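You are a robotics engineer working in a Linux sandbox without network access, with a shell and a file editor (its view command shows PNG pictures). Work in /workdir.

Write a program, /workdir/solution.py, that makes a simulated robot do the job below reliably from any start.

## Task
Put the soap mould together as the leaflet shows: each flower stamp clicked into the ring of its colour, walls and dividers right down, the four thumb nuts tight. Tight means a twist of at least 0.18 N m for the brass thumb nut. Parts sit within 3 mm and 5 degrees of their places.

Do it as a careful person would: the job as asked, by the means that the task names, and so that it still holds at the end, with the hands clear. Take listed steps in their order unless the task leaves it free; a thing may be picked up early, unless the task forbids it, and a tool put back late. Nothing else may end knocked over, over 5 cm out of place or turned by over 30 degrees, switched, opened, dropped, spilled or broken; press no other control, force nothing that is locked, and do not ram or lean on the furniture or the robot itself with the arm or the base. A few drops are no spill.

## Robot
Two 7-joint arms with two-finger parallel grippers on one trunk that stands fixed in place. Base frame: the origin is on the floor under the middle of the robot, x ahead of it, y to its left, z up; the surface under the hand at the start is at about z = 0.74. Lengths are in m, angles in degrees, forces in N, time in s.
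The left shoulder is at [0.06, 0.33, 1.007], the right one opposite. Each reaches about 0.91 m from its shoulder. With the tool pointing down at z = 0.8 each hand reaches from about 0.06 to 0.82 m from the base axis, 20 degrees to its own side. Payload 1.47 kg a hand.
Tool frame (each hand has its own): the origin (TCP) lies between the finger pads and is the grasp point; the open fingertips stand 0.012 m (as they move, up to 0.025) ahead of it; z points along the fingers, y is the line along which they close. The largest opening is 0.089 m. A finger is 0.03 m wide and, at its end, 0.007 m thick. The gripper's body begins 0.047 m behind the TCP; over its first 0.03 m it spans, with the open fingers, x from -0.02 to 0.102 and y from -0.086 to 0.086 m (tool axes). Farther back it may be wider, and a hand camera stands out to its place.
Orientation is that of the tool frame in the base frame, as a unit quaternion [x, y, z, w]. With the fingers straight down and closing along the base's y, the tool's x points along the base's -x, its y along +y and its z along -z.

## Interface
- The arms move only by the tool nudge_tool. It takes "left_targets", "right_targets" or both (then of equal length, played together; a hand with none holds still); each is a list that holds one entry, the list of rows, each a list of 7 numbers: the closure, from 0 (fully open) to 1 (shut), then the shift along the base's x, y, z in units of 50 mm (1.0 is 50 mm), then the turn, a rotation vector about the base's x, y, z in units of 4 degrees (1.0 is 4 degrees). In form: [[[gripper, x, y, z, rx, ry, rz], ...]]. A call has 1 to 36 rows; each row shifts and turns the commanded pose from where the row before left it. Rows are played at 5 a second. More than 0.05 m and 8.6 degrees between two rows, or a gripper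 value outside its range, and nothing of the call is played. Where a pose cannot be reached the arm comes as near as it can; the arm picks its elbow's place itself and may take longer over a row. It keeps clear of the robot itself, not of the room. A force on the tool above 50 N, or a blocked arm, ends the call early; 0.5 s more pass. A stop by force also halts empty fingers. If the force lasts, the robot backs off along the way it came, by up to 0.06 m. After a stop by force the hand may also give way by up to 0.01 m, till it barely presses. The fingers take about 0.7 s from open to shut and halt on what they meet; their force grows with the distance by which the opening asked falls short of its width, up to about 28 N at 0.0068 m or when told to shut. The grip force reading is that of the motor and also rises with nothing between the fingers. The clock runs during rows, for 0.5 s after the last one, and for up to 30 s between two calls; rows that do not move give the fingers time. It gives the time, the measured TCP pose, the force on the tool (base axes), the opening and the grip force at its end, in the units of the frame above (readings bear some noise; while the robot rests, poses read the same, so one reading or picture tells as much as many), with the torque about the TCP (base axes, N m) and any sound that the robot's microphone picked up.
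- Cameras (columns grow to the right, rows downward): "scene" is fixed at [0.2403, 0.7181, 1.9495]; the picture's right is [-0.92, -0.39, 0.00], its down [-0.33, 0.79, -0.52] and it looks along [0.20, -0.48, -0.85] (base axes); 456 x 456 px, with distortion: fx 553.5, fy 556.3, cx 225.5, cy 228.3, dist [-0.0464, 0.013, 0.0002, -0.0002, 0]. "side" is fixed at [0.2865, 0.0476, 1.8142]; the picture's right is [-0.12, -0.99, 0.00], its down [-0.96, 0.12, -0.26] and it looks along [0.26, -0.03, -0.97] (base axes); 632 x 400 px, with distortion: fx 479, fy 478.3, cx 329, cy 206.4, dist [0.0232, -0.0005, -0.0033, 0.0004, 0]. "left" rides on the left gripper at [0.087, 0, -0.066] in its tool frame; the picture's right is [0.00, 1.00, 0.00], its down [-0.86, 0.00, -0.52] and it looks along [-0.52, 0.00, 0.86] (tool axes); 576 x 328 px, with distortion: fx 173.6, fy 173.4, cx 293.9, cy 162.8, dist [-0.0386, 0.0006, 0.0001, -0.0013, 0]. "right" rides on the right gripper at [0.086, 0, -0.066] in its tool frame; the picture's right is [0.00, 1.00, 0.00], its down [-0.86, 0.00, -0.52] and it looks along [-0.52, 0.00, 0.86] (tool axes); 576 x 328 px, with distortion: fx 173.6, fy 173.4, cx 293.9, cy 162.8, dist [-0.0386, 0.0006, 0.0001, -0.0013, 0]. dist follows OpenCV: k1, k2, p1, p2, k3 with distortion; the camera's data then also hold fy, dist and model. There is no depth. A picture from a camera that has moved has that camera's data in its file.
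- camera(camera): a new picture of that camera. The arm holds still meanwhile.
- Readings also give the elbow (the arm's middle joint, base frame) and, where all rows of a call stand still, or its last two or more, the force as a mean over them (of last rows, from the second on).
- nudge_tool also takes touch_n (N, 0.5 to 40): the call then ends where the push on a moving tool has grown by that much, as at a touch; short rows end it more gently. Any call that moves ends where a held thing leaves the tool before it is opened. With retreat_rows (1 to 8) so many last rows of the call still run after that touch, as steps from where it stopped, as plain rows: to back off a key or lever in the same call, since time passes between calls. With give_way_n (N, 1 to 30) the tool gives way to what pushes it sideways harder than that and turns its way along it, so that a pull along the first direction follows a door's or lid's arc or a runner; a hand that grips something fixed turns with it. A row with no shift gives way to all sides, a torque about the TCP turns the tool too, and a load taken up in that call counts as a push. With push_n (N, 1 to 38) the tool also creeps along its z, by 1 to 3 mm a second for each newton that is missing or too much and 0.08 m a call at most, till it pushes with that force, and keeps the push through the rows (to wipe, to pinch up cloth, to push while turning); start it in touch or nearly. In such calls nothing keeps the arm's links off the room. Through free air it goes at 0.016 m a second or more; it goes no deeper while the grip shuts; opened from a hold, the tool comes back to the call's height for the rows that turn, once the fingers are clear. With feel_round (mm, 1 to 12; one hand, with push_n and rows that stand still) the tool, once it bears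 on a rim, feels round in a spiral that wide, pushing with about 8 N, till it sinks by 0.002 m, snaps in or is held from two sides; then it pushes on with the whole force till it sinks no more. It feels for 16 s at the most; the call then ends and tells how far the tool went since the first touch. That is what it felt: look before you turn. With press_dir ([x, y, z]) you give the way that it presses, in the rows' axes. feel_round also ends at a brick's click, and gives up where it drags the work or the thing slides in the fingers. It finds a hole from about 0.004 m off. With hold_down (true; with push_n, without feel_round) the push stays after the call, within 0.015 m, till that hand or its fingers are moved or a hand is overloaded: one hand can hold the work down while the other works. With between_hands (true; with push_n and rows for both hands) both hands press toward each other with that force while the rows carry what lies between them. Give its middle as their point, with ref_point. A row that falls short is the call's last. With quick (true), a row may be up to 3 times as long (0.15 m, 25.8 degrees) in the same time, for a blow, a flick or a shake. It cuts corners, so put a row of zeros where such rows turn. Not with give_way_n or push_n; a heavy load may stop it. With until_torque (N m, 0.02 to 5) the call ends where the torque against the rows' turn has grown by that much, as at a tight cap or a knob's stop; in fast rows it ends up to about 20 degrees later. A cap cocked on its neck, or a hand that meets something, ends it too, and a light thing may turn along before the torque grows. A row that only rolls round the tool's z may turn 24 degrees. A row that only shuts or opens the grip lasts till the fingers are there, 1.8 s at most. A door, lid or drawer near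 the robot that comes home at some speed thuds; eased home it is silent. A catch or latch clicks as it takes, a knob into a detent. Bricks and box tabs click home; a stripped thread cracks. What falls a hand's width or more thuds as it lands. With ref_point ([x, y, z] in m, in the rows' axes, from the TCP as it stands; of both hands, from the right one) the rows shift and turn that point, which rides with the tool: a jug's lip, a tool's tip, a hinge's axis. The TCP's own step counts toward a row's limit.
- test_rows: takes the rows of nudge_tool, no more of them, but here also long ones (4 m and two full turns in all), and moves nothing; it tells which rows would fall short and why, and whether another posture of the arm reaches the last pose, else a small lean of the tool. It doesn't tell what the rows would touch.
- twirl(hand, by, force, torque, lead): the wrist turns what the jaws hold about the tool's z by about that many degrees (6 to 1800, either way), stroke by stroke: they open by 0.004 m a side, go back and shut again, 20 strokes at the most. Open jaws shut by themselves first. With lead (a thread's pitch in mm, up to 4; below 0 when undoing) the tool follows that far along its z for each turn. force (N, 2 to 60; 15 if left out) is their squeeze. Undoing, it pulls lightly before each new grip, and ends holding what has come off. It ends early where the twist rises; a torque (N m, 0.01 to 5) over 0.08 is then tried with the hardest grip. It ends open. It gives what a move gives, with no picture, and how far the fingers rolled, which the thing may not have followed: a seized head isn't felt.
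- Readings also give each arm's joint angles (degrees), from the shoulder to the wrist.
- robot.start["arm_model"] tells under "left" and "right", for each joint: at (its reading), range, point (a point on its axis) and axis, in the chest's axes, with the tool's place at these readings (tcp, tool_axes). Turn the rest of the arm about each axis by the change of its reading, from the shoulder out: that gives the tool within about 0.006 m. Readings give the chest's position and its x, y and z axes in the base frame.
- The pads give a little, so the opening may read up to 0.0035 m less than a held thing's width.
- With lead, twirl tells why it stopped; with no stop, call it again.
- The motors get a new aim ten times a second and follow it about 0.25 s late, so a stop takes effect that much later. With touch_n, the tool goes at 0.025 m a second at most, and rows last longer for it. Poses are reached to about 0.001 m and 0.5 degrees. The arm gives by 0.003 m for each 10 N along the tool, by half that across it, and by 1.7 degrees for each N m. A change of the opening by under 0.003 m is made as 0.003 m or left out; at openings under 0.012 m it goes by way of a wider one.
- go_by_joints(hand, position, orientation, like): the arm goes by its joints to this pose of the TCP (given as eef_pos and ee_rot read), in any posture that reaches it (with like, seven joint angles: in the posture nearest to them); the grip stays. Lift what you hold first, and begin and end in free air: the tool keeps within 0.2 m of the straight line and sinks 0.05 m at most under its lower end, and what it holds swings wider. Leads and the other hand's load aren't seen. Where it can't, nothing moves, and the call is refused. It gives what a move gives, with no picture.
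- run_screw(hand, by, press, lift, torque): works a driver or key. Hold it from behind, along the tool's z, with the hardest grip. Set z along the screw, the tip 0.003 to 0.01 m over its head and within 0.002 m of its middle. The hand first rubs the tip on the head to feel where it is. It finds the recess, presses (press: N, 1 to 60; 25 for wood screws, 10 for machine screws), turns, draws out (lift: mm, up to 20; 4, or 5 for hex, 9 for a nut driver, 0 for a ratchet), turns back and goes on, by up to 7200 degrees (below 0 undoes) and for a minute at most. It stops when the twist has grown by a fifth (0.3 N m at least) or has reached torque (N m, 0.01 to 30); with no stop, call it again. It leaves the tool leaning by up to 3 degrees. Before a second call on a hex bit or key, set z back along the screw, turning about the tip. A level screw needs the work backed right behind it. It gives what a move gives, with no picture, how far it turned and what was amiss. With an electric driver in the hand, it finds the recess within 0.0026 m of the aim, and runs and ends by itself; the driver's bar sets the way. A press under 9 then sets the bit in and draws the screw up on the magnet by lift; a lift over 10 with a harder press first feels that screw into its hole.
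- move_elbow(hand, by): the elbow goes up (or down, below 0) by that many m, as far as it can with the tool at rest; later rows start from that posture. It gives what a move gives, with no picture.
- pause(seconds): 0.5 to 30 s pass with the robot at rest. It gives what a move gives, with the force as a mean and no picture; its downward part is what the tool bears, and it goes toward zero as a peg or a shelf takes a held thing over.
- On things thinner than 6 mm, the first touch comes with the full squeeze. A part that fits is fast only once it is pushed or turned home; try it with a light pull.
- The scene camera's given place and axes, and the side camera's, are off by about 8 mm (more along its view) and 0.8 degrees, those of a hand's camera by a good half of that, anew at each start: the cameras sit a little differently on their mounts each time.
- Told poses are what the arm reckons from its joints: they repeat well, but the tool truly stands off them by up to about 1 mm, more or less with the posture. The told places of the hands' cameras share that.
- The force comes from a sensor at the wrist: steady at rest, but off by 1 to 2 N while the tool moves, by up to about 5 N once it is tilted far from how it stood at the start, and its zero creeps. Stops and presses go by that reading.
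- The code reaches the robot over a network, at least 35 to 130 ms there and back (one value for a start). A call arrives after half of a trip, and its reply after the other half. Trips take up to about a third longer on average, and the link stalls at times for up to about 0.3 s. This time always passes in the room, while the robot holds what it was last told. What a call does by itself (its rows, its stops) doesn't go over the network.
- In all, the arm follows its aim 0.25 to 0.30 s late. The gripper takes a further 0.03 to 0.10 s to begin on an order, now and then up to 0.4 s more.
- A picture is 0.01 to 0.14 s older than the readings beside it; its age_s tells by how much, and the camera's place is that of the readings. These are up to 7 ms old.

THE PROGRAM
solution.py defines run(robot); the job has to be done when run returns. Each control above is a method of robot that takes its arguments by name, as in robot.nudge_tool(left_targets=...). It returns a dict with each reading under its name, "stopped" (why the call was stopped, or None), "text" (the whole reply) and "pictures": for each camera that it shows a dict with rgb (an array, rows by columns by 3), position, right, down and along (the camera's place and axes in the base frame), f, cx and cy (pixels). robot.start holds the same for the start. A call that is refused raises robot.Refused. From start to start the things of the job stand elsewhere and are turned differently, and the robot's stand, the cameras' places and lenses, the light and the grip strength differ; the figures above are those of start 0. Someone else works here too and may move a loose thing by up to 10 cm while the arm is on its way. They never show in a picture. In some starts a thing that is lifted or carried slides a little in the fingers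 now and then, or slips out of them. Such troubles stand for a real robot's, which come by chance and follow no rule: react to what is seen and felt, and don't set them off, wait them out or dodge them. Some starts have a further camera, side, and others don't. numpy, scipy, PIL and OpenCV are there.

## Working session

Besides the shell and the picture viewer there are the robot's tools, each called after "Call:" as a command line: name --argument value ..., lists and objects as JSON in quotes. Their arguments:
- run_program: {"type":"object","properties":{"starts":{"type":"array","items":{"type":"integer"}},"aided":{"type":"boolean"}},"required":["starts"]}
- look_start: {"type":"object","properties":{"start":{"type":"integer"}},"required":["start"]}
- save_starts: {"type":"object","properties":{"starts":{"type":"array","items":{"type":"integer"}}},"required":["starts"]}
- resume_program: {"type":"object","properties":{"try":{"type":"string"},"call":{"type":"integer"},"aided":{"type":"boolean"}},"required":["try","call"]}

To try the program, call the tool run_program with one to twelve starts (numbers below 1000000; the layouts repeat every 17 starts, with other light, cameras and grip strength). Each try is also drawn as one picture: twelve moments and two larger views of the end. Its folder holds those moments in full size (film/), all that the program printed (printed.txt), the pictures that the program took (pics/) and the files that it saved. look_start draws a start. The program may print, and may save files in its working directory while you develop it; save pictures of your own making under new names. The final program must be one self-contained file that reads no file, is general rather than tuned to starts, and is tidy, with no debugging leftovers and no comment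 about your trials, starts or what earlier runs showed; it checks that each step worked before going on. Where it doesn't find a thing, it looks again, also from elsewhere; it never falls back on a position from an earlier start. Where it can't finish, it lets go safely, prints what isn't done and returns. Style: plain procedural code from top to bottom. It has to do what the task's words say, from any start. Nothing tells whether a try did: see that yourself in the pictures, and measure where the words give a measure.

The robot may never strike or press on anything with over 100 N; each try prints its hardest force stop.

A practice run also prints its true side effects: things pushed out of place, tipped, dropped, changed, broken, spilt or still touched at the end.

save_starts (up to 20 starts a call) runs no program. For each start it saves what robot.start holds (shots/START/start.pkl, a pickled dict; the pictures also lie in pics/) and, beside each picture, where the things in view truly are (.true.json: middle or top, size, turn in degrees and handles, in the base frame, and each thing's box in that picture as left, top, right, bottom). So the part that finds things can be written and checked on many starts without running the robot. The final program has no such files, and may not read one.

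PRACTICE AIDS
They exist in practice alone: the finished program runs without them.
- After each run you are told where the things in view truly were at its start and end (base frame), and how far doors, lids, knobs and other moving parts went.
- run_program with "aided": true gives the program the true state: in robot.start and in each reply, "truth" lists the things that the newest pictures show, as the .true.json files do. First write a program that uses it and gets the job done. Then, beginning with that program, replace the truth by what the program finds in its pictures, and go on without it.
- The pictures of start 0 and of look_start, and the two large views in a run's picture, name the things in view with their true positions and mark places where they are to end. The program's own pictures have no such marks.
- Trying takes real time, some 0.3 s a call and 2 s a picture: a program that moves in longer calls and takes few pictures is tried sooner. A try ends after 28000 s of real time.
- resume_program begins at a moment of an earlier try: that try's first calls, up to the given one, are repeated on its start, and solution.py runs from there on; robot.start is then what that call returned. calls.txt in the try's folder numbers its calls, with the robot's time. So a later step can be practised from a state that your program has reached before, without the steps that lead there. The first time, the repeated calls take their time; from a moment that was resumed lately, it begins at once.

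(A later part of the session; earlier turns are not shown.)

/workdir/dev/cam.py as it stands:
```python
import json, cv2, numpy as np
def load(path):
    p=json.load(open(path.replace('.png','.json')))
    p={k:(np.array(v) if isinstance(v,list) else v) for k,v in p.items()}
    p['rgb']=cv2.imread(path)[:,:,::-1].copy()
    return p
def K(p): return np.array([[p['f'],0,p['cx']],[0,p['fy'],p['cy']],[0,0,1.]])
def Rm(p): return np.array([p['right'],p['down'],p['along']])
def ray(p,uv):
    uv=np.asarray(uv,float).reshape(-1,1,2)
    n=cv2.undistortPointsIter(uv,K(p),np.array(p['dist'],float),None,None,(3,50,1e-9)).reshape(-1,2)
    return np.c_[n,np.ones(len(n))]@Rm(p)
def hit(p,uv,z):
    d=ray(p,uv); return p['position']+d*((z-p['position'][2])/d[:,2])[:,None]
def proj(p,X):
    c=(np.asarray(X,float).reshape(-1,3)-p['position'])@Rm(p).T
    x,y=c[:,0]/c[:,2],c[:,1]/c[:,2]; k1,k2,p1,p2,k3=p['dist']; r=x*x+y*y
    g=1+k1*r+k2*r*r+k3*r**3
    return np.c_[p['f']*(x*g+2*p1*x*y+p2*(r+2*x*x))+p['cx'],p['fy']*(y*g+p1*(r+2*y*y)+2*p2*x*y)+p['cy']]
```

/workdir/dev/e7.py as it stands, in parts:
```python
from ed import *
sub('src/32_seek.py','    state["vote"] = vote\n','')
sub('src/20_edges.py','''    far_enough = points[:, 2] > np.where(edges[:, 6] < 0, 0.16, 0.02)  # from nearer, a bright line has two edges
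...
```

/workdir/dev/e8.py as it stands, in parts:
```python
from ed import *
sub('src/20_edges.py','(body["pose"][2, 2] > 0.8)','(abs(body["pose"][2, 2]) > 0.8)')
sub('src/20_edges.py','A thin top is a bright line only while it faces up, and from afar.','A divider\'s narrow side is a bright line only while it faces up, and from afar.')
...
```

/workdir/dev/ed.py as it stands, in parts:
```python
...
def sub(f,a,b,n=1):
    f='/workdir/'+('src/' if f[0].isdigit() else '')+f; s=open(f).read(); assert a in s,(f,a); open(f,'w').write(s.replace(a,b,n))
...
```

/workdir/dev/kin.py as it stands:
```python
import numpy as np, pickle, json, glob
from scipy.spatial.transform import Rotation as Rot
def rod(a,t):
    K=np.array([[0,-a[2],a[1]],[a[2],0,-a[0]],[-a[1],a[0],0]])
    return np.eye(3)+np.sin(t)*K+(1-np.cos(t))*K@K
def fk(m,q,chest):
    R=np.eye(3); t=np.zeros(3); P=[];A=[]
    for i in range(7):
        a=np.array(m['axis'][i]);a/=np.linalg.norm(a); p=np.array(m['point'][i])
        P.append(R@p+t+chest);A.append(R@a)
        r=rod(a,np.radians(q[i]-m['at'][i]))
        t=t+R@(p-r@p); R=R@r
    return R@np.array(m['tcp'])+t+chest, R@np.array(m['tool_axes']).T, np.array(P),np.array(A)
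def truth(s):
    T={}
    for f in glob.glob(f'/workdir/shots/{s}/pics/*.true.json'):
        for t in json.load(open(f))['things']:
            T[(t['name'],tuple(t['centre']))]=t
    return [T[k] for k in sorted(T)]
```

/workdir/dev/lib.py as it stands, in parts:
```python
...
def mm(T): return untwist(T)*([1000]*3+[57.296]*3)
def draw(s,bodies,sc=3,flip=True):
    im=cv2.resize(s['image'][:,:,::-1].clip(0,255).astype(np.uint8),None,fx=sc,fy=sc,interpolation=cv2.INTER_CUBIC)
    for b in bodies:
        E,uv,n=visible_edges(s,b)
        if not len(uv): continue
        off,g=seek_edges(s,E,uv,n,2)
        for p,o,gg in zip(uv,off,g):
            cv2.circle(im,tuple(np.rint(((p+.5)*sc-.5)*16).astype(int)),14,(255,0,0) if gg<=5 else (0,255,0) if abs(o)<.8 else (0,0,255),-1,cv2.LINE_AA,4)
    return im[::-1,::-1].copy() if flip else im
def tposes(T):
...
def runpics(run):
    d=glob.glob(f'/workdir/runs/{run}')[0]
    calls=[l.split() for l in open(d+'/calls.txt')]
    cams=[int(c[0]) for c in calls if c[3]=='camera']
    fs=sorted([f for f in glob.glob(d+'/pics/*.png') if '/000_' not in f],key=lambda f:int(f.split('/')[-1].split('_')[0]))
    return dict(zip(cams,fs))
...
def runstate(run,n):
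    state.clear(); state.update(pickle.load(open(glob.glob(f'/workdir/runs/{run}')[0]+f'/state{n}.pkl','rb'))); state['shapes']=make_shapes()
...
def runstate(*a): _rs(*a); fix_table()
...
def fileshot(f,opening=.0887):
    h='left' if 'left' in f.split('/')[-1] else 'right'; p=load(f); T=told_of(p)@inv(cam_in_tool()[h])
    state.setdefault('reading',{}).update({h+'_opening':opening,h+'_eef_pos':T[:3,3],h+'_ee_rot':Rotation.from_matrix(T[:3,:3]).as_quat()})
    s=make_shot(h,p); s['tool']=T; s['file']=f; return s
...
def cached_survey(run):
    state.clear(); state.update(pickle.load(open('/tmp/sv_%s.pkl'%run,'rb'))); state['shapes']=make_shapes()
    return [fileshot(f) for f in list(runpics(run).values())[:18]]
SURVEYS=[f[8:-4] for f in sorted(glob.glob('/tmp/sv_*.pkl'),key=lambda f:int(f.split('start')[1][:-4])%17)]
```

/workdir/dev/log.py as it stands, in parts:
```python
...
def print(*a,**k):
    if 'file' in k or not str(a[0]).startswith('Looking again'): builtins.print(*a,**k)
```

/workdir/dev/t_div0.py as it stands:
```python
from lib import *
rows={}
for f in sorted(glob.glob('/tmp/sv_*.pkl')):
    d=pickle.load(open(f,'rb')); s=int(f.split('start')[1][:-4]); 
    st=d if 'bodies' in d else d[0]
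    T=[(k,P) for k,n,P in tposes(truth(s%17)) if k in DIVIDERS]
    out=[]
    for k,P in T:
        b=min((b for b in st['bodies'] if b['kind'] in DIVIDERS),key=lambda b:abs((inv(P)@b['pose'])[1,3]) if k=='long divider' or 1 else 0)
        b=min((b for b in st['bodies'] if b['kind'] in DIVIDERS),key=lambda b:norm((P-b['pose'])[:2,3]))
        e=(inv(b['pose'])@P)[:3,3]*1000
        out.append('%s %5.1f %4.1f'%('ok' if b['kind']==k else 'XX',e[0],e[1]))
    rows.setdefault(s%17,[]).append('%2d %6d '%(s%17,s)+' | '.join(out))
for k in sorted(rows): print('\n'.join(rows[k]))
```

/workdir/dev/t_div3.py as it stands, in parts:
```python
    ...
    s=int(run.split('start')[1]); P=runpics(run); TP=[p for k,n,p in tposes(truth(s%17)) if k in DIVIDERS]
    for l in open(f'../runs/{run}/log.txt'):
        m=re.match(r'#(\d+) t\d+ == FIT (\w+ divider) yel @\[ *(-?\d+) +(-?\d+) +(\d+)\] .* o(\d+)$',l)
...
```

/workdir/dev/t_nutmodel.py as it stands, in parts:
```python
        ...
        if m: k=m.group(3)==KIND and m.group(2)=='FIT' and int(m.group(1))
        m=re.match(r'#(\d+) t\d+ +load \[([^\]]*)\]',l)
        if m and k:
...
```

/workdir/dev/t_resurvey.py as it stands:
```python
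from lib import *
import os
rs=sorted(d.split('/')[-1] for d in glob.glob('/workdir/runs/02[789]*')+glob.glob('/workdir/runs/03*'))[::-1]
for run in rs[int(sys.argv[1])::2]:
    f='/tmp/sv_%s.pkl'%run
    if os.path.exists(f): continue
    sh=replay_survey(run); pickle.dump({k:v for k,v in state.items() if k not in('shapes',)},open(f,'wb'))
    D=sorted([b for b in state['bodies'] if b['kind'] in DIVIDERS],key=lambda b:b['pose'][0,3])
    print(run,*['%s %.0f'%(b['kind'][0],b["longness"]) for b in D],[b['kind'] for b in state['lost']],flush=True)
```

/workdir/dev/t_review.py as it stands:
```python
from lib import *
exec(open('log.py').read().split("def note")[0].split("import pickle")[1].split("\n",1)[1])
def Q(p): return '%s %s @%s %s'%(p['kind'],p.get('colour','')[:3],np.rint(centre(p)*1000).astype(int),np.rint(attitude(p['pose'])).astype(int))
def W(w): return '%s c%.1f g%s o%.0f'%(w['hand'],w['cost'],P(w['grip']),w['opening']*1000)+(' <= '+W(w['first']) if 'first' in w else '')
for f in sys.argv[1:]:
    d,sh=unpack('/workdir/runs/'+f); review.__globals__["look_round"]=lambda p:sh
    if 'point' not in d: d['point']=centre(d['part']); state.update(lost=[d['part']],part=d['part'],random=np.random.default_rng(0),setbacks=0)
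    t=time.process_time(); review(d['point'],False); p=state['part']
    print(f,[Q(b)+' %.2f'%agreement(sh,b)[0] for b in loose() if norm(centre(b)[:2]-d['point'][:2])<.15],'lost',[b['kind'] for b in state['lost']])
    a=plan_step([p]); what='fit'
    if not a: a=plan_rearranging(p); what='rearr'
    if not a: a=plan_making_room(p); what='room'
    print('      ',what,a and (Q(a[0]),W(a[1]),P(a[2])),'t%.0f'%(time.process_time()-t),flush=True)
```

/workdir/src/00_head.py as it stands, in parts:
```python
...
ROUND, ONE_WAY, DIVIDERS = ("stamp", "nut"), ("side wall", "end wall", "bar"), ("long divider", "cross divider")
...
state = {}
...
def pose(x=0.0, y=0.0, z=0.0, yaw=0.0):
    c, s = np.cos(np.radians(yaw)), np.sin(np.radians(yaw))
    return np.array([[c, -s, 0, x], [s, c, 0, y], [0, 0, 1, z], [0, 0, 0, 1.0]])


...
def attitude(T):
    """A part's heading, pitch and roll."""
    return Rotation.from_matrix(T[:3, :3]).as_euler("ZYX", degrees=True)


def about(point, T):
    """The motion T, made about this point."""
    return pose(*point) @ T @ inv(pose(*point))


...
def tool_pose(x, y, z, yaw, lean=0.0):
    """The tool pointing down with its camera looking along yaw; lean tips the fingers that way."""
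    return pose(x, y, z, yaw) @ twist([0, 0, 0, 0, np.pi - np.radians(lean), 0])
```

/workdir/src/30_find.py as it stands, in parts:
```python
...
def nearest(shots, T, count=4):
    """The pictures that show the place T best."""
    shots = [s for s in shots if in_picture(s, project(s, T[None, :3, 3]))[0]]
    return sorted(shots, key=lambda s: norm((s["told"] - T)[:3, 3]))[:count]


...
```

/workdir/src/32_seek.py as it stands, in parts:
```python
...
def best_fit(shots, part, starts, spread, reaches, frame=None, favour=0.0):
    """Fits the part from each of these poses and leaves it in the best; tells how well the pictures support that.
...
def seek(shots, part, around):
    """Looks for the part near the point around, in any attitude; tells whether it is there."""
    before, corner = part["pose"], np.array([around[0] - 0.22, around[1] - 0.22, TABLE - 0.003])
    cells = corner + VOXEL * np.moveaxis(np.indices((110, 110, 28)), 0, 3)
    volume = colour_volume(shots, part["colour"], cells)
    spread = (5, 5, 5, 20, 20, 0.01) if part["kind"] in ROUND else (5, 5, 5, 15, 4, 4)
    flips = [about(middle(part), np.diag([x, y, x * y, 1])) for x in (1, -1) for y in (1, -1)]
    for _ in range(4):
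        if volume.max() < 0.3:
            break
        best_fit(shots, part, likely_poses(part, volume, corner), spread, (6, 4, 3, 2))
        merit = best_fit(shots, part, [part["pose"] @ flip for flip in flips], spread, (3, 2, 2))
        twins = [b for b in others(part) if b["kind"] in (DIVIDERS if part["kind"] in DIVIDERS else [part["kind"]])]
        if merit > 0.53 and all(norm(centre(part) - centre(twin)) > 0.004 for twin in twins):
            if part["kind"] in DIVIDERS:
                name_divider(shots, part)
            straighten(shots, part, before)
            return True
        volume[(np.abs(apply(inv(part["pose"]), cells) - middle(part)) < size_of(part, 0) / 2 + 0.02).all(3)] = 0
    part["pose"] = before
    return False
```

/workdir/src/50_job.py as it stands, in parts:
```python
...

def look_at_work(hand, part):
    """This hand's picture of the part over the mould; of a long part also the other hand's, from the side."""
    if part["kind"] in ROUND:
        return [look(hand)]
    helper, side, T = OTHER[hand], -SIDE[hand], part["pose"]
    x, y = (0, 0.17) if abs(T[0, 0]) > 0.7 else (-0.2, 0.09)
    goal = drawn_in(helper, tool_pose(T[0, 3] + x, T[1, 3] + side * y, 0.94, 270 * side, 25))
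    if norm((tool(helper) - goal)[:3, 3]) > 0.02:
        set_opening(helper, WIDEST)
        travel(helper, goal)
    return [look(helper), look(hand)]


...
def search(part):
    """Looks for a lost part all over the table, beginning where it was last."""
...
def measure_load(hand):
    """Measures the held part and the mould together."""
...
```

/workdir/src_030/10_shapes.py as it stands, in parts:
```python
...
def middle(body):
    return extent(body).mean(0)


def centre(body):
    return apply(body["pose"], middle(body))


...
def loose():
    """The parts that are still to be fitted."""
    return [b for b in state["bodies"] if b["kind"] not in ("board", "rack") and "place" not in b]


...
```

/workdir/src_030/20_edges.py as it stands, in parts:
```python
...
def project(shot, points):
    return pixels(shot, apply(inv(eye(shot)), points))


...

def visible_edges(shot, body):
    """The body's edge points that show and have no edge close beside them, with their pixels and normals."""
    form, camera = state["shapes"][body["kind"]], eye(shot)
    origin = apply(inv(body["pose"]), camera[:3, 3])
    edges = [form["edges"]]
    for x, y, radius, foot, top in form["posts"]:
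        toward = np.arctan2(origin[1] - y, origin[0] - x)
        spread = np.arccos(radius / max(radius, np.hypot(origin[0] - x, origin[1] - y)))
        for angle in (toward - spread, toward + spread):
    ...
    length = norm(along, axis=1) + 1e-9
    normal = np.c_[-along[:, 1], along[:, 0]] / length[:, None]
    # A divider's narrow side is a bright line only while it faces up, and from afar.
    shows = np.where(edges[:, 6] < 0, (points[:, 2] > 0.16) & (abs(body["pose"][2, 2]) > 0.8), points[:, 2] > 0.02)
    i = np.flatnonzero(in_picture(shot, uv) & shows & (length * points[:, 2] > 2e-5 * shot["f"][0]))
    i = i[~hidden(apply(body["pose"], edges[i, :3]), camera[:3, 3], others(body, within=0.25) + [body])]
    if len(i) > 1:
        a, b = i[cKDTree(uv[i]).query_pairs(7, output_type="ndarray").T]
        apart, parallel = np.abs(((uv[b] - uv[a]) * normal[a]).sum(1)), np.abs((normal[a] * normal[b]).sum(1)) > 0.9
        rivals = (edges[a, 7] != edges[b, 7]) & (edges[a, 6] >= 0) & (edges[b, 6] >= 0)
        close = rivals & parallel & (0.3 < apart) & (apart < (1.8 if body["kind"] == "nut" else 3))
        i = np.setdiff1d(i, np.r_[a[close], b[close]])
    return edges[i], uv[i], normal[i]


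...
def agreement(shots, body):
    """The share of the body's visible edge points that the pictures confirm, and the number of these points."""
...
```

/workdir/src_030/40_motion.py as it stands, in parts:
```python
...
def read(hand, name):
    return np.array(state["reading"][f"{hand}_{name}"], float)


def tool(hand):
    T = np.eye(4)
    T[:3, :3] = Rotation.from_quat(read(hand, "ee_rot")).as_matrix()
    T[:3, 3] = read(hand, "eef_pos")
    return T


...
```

```bash
cd /workdir/dev; export OMP_NUM_THREADS=1; (python3 t_resurvey.py 0 > /tmp/a0 2>&1 & python3 t_resurvey.py 1 > /tmp/a1 2>&1; wait); python3 t_div0.py | awk '{m=0; for(i=4;i<=12;i+=4){v=$i<0?-$i:$i; if(v>m)m=v} if(m>2)print}'; cat > t_div11.py <<'E'
from lib import *
sh=cached_survey('032_start235'); b=max((b for b in state['bodies'] if b['kind'] in DIVIDERS),key=lambda b:b['pose'][0,3]); ns=nearest(sh,b['pose'])
state['bodies']=[p for p in state['bodies'] if p['kind']!='rack']
P=max((P for k,n,P in tposes(truth(235%17)) if k in DIVIDERS),key=lambda P:P[0,3]); T=b['pose']; rows=[]
for x in np.arange(-4,5)*.0035:
    m=best_fit(ns,b,[T@pose(x)],(5,5,.3,3,.01,3),(5,3,2)); e=(inv(b['pose'])@P)[0,3]*1000; print('%.1f -> %.1f r%.1f'%(x*1000,e,attitude(b['pose'])[2]),m,agreement(ns,b))
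for U in (T,T@pose((inv(T)@P)[0,3])):
    b['pose']=U; ims=[]
    for s in ns:
        u,v=np.int32(project(s,[centre(b)])[0]*4); im=cv2.copyMakeBorder(draw(s,[b],4,False),300,300,300,300,0); ims.append(im[v+70:v+530,u+70:u+530][::-1,::-1])
    rows.append(np.hstack(ims))
cv2.imwrite('v.png',np.vstack(rows))
E
python3 t_div11.py
```

```text
 0  51000 ok  -1.0  0.6 | ok  -4.1  1.2 | ok  -1.0  0.6
 1    171 ok  -2.1  0.5 | ok  -1.6 -0.4 | ok  -1.9  0.3
 6   3406 ok   1.1 -0.2 | ok   1.9  0.7 | ok   2.6  0.7
 7    228 ok   0.3 -0.1 | ok  -2.5  1.0 | ok   0.3  1.3
14    235 ok   1.0  0.5 | ok  -9.4  0.3 | ok   0.4  1.4
-14.0 -> -0.1 r0.8 0.6921052631578948 (np.float64(0.796969696969697), 330)
-10.5 -> -0.4 r0.8 0.6931216931216931 (np.float64(0.7987804878048781), 328)
-7.0 -> -0.4 r0.7 0.6904761904761905 (np.float64(0.7957317073170732), 328)
-3.5 -> -3.5 r0.7 0.6846361185983828 (np.float64(0.7912772585669782), 321)
0.0 -> -6.7 r0.8 0.6428571428571428 (np.float64(0.7452229299363057), 314)
3.5 -> -11.6 r0.8 0.6225352112676056 (np.float64(0.7245901639344262), 305)
7.0 -> -18.6 r0.9 0.6147058823529412 (np.float64(0.7206896551724138), 290)
10.5 -> -21.5 r0.9 0.6445783132530121 (np.float64(0.7588652482269503), 282)
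14.0 -> -21.6 r0.8 0.6445783132530121 (np.float64(0.7588652482269503), 282)
```

View /workdir/dev/v.png

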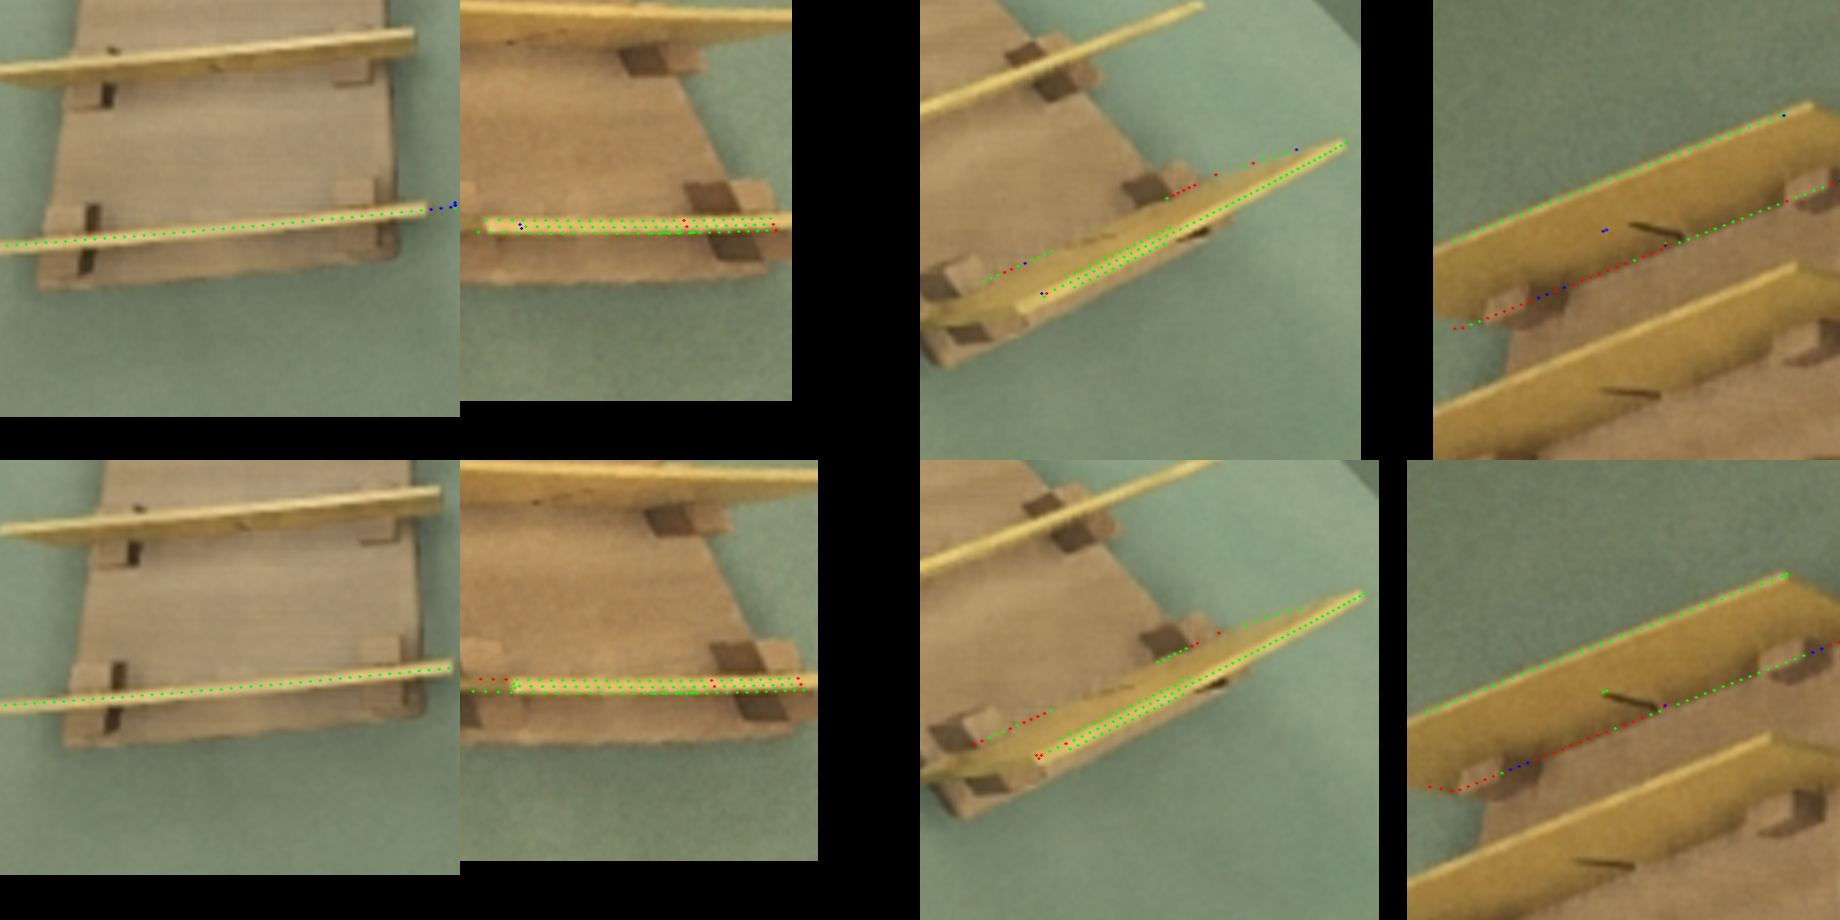

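```bash
cd /workdir; rm -rf src_032; cp -r src src_032; cd dev; python3 - <<'E'
from ed import *
sub('20_edges.py','''        apart, parallel = np.abs(((uv[b] - uv[a]) * normal[a]).sum(1)), np.abs((normal[a] * normal[b]).sum(1)) > 0.9
        rivals = (edges[a, 7] != edges[b, 7]) & (edges[a, 6] >= 0) & (edges[b, 6] >= 0)
        close = rivals & parallel & (0.3 < apart) & (apart < (1.8 if body["kind"] == "nut" else 3))
        i = np.setdiff1d(i, np.r_[a[close], b[close]])
''','''        apart, parallel = ((uv[b] - uv[a]) * normal[a]).sum(1), np.abs((normal[a] * normal[b]).sum(1)) > 0.9
        rivals = (edges[a, 7] != edges[b, 7]) & (edges[a, 6] >= 0) & (edges[b, 6] >= 0)
        close = rivals & parallel & (0.3 < abs(apart)) & (abs(apart) < (1.8 if body["kind"] == "nut" else 3))
        # Of the two edges at a divider's end, the outer one is kept all the same.
        end = (np.abs(edges[:, 0] * edges[:, 5]) > 0.08) & (body["kind"] in DIVIDERS)
        a_outer = apart * ((project(shot, [centre(body)]) - uv[a]) * normal[a]).sum(1) > 0
        i = np.setdiff1d(i, np.r_[a[close & ~(end[a] & a_outer)], b[close & ~(end[b] & ~a_outer)]])
''')
sub('32_seek.py','''    flips = [about(middle(part), np.diag([x, y, x * y, 1])) for x in (1, -1) for y in (1, -1)]
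''','''    flips = [pose(slide) @ about(middle(part), np.diag([x, y, x * y, 1]))
             for slide, x, y in product((0, -0.008, 0.008), (1, -1), (1, -1))]
''')
E
export OMP_NUM_THREADS=1; rm /tmp/old_sv/*; mv /tmp/sv_*.pkl /tmp/old_sv/
(timeout 570 python3 t_resurvey.py 0 > /tmp/a0 2>&1 & timeout 570 python3 t_resurvey.py 1 > /tmp/a1 2>&1; wait); cat /tmp/a0 /tmp/a1 | awk '{print $2,$4,$6,$8}' | sort | uniq -c; python3 t_div0.py | awk '{m=0; for(i=4;i<=12;i+=4){v=$i<0?-$i:$i; if(v>m)m=v} if(m>2)print}'
```

```text
     72 l c c []
 0  51000 ok  -0.5  0.7 | ok  -4.0  1.1 | ok  -1.9 -0.2
 1    171 ok  -2.1  0.6 | ok  -0.9 -0.6 | ok  -1.8  0.2
 6   3406 ok   1.4 -0.5 | ok   2.0  0.7 | ok   2.2  0.7
 7    177 ok   0.3  0.2 | ok  -2.8  0.8 | ok  -0.2 -1.0
 7    228 ok   0.5  0.2 | ok  -3.8  1.1 | ok   0.3  1.1
```

```bash
cd /workdir/dev; cat > t_div12.py <<'E'
from lib import *
import re
G=visible_edges.__globals__; new=visible_edges
exec(re.search(r'^def visible_edges\(.*?(?=^def )',open('../src_032/20_edges.py').read(),re.S|re.M).group(0).replace('def visible_edges','def old_edges'),G); old=G['old_edges']
for run in [r for r in SURVEYS if r[:3]!='031'][int(sys.argv[1])::2]:
    s=int(run.split('start')[1]); P=runpics(run); cur=None
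    for l in open(f'../runs/{run}/log.txt'):
        if '== ' in l: cur=None
        m=re.match(r'#(\d+) t\d+ == FIT (\w+ divider) yel @\[ *(-?\d+) +(-?\d+) +(\d+)\] .*\) (left|right) c\S+ g\((\S+) \S+ (\S+) y(\S+)\) tilt0 o(\d+)$',l)
        if m: cur=m; continue
        k=re.match(r'#(\d+) t\d+ +load',l)
        if not(k and cur): continue
        m=cur; n=int(k[1]); h=m[6]; out=[]
        for G['visible_edges'] in (old,new):
            runstate(run,int(m[1])); state['reading']={}; state['busy']=h
            b=min(loose(),key=lambda b:norm(centre(b)[:2]*1000-(int(m[3]),int(m[4]))))
            sh=[fileshot(P[c],.0025 if h in P[c].split('/')[-1] else .0887) for c in [c for c in sorted(P) if c<=n][-2:]]
            held=inv(tool_pose(float(m[7])/1000,0,float(m[8])/1000,float(m[9]))); b['way']=dict(held=held,thick=.003); b['held']=held; state['load'][h]=b
            G['look_at_work']=lambda *a:sh
            try: measure_load(h)
            except Trouble: pass
            out.append(np.r_[mm(inv(tool(h))@b['pose']@inv(held)),agreement(sh,b)[0]])
        print(s,n,b['kind'][0],*['%.2f'%v for v in np.ravel(out)],flush=True)
E
export OMP_NUM_THREADS=1; python3 t_div12.py 0 > /tmp/a0 & python3 t_div12.py 1 > /tmp/a1; wait; cat /tmp/a0 /tmp/a1 > /tmp/a; python3 - <<'E'
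import numpy as np
np.set_printoptions(precision=2,suppress=True,linewidth=170)
L=[l.split() for l in open('/tmp/a')]; A=np.array([l[3:] for l in L],float); o,n=A[:,:7],A[:,7:]
print(len(A)); print('median',np.median(o,0),np.median(n,0)); print('mad',np.median(abs(o-np.median(o,0)),0),np.median(abs(n-np.median(n,0)),0)); print('diff',np.median(n-o,0),np.percentile(abs(n-o),90,axis=0))
for l,a,b in zip(L,o,n):
    if abs(a-b).max()>.8: print(l[:3],a,b)
E
```

```text
173
median [ 0.22  0.38 -0.6  -0.1   0.    0.1   0.8 ] [ 0.23  0.38 -0.6  -0.09  0.01  0.11  0.8 ]
mad [0.61 0.17 0.56 0.12 0.21 0.12 0.03] [0.66 0.18 0.56 0.11 0.21 0.11 0.04]
diff [0. 0. 0. 0. 0. 0. 0.] [0.48 0.11 0.12 0.1  0.09 0.12 0.02]
['208', '441', 'l'] [ 0.39  1.25 -1.05 -0.17 -0.34 -0.51  0.78] [-2.11  0.58 -0.65 -0.19  0.12  0.16  0.77]
['216', '487', 'c'] [ 0.73  0.23  0.45  0.02  0.03 -0.1   0.68] [ 1.67  0.23  0.33  0.13  0.07 -0.06  0.69]
['184', '524', 'l'] [-7.61  0.34 -0.67  0.25 -0.26  0.16  0.79] [-2.85  0.31 -0.63  0.21 -0.25  0.2   0.84]
['225', '510', 'l'] [ 0.3   0.29 -0.86 -0.29  0.01 -0.19  0.78] [-0.76  0.11 -0.72 -0.21  0.12 -0.03  0.78]
['209', '681', 'l'] [ 0.36  1.1  -0.83 -0.61 -0.79 -0.58  0.69] [-2.64  0.62 -0.42 -0.02  0.17 -0.05  0.74]
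['227', '535', 'l'] [ 0.2   1.12 -2.59  0.12 -0.45  0.02  0.79] [-1.63  0.8  -2.37  0.13 -0.23  0.3   0.8 ]
['177', '642', 'l'] [ 1.91  0.52  3.92 -0.48  0.11 -0.01  0.79] [ 0.67  0.37  3.96 -0.55  0.27  0.11  0.78]
['232', '454', 'l'] [ 0.12  0.44 -0.68 -0.17  0.31  0.15  0.67] [-1.8   0.39 -0.65 -0.21  0.14  0.2   0.68]
```

```bash
cd /workdir/dev; sed -e 's/for run in .*/ims=[]\nfor run,want in (("032_start232",454),("032_start227",535),("030_start216",487)):/' -e 's/if not(k and cur): continue/if not(k and cur and int(k[1])==want): continue/' -e 's/^            out.append(np.r_/            q=[z for z in sh if z["hand"]!=h][0]; u,v=np.int32(project(q,[centre(b)])[0]*5); im=cv2.copyMakeBorder(draw(q,[b],5,False),400,400,400,400,0)[v+100:v+700,u+100:u+700]; q=[z for z in sh if z["hand"]==h][0]; i2=draw(q,[b],5,False)[300:900,1320:1620]; ims.append(np.hstack([im,i2])[::-1,::-1])\n&/' t_div12.py > t_div13.py; echo "cv2.imwrite('v.png',np.vstack([np.hstack(ims[i:i+2]) for i in range(0,len(ims),2)]))" >> t_div13.py; OMP_NUM_THREADS=1 python3 t_div13.py; grep -A9 "FIT long" ../runs/032_start232/log.txt ../runs/032_start227/log.txt -h | cut -c1-200
```

```text
232 454 l 0.12 0.44 -0.68 -0.17 0.31 0.15 0.67 -1.80 0.39 -0.65 -0.21 0.14 0.20 0.68
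227 535 l 0.20 1.12 -2.59 0.12 -0.45 0.02 0.79 -1.63 0.80 -2.37 0.13 -0.23 0.30 0.80
216 487 c 0.73 0.23 0.45 0.02 0.03 -0.10 0.68 1.67 0.23 0.33 0.13 0.07 -0.06 0.69
#441 t677 == FIT long divider yel @[604 237 771] [102   0   0] -> (555.6 -17.8 760.4 y90.3) left c0.0 g(0.0 0.0 50.0 y-0.0) tilt0 o27
#445 t691    measure long divider [ 0.1  0.3 -0.   0. ] 0.95/154
#447 t694    measure long divider [-1.7 -0.   0.1 -0. ] 0.96/277
#454 t707    mould [-0.6 -0.2 -0.3 -0.1] 0.86
#454 t707    load [ 0.   0.4 -0.5 -0.1  0.3  0. ] 0.67/159
#454 t707    mould [-0.  0. -0. -0.] 0.86 | long divider [ 0.   0.1  0.1  0.1 -0.   0. ] 0.68/159
#476 t727    bear 10 floor804.6 end (556.4 -18.4 811.4 y90.8) side2.5 n18 820.9:0 817.6:0 813.8:0 810.2:1 810.2:7 810.2:7 810.2:8 810.2:11 811.4:-0
#480 t730    mould [ 0.1 -0.2  0.3 -0. ] 0.83 | long divider [-1.1 -0.9  0.  -0.   0.4  0.3] 0.84/212
#480 t730 == FIT cross divider yel @[717 261 770] [102   0   0] -> (555.9 9.2 760.4 y-179.8) left c3.5 g(-27.0 0.0 50.0 y-0.0) tilt0 o27
#484 t740    measure cross divider [ 0.7  0.9  0.  -0.2] 1.00/131
--
#522 t826 == FIT long divider yel @[631 280 770] [80  0  0] -> (597.3 25.0 761.7 y91.7) left c3.1 g(0.0 0.0 50.0 y-0.0) tilt0 o27
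#527 t846    measure long divider [-1.7  0.9  0.  -0.1] 0.76/72
#529 t849    measure long divider [ 0.2  0.2  0.1 -0. ] 0.89/160
#535 t862    mould [-0.5 -0.1 -1.  -0.2] 0.80
#535 t862    load [ 0.4  1.1 -2.6  0.1 -0.2  0.1] 0.79/175
#535 t862    mould [ 0. -0.  0. -0.] 0.79 | long divider [ 0.   0.   0.  -0.1 -0.   0. ] 0.80/175
#564 t890    bear 10 floor803.1 end (595.7 23.3 808.0 y91.2) side2.2 n25 812.2:4 811.7:6 811.1:6 810.1:7 809.0:7 808.0:8 808.0:9 808.0:11 808.0:0
#568 t893    mould [-0.2  0.2  0.4 -0.2] 0.75 | long divider [-0.2  0.1 -0.3  0.  -0.9  1.1] 0.64/180
#568 t893 == FIT cross divider yel @[688 269 770] [80  0 -1] -> (596.6 51.7 761.1 y-178.6) left c3.1 g(-27.0 0.0 50.0 y-0.0) tilt0 o27
#572 t904    measure cross divider [ 0.8  0.6  0.  -0.2] 0.77/93
```

View /workdir/dev/v.png

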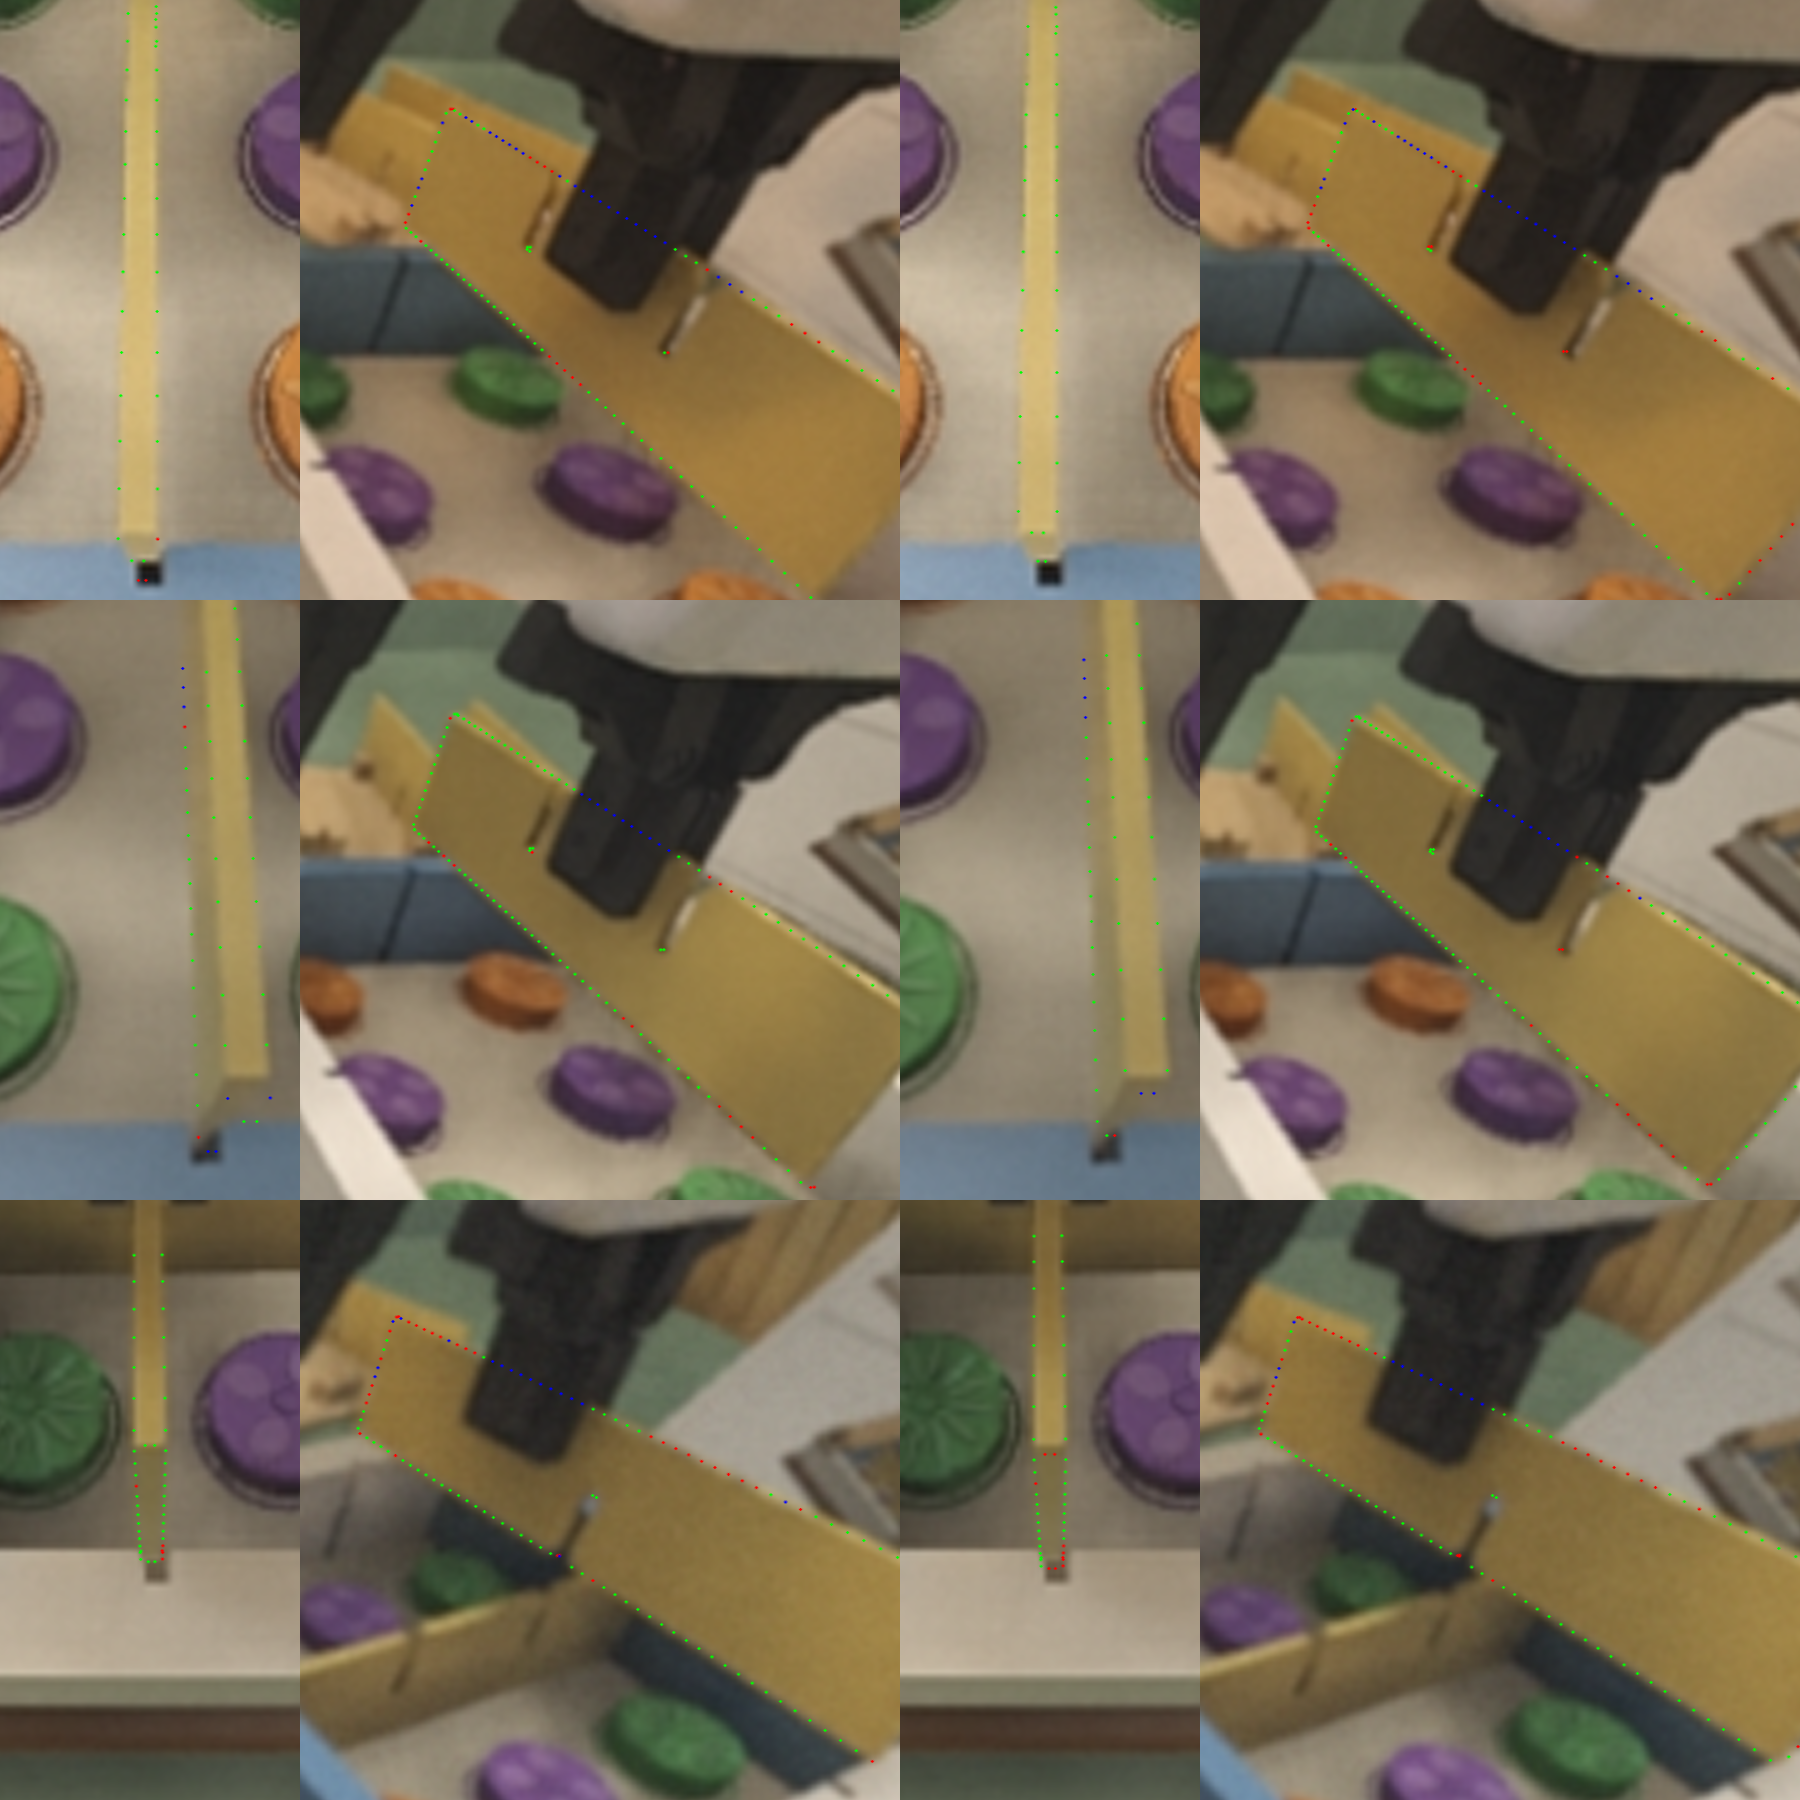

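```bash
cd /workdir/dev; export OMP_NUM_THREADS=1; python3 t_review.py 032_start226/round499.pkl 032_start235/round629.pkl 032_start222/round832.pkl 032_start222/round119.pkl 032_start221/round599.pkl | cut -c1-260; cp /tmp/a0 /tmp/keep0; timeout 450 python3 t_div8.py 0 > /tmp/a0 2>&1 & timeout 450 python3 t_div8.py 1 > /tmp/a1 2>&1; wait; cat /tmp/a0 /tmp/a1 | wc -l; cat /tmp/a0 /tmp/a1 | sed 's/\[ */[/g; s/  */ /g' | grep -E '\]0\.[0-7]|lost:.|Error'
```

```text
032_start226/round499.pkl ['side wall whi @[483 527 762] [-88   0   0] 0.89', 'side wall whi @[432 436 762] [-81   0   0] 0.95'] lost []
       fit ('side wall whi @[432 436 762] [-81   0   0]', 'left c2.4 g(-20.0 0.0 47.0 y-0.0) o42', '(0.0 87.5 0.0 y180.0)') t25
032_start235/round629.pkl ['cross divider yel @[760 294 771] [-84   0   8] 0.94'] lost []
       fit ('cross divider yel @[760 294 771] [-84   0   8]', 'left c4.8 g(-27.0 0.0 50.0 y-0.0) o27', '(27.5 0.0 0.0 y90.0)') t7
032_start222/round832.pkl ['nut yel @[ 654 -121  748] [ -34    0 -180] 0.90'] lost []
       rearr ('nut yel @[ 654 -121  748] [ -34    0 -180]', 'right c7.7 g(0.0 0.0 -14.4 y45.0) o49', '(659.4 -128.0 752.5 y-4.3)') t8
032_start222/round119.pkl ['stamp ora @[ 376 -106  745] [0 0 0] 0.99', 'nut yel @[434  41 747] [0 0 0] 0.94', 'nut yel @[438 -43 748] [0 0 0] 0.94', 'stamp pur @[397  22 745] [172   0   0] 0.80'] lost []
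       fit ('stamp pur @[397  22 745] [172   0   0]', 'right c0.0 g(0.0 0.0 26.5 y60.0) o58', '(0.0 40.0 0.0 y120.0)') t6
032_start221/round599.pkl ['nut yel @[500 180 748] [0 0 0] 0.93', 'cross divider yel @[547 253 742] [101   0 -90] 0.91'] lost []
       fit ('cross divider yel @[547 253 742] [101   0 -90]', 'right c14.0 g(-27.0 0.0 50.0 y-0.0) o27 <= left c9.0 g(40.0 -21.2 22.5 y-0.0) o69', '(-27.5 0.0 0.0 y90.0)') t10
81
030_218/126 L[646 275 771][0 0]0.79(16/3) C[703 281 770][0 0]0.89(12/4) C[761 287 770][0 0]0.79(11/3) lost:
028_176/618 C[538 -4 784][0 -158]0.75*-9(15/0) lost:
027_150/123 L[647 274 770][0 0]0.91(22/4) C[705 280 770][0 0]0.97(16/4) C[763 278 770][0 0]0.76(6/4) lost:
027_142/797 C[580 219 746][0 78]0.96*-83(87/4) C[744 259 771][0 0]0.36(11/7) lost:
027_141/1127 C[545 396 754][7 -86]0.96*-59(62/4) lost:n
029_194/185 L[661 297 770][0 0]0.89(22/4) C[720 296 770][0 0]0.61(5/6) lost:
028_177/147 L[662 297 770][0 0]0.88(35/4) C[720 295 770][0 0]0.75(8/3) C[777 311 770][0 0]0.89(14/3) lost:
027_149/617 C[535 -7 784][0 161]0.69*-5(10/0) lost:
027_145/659 L[536 164 754][-8 89]0.95*92(96/4) lost:n
```

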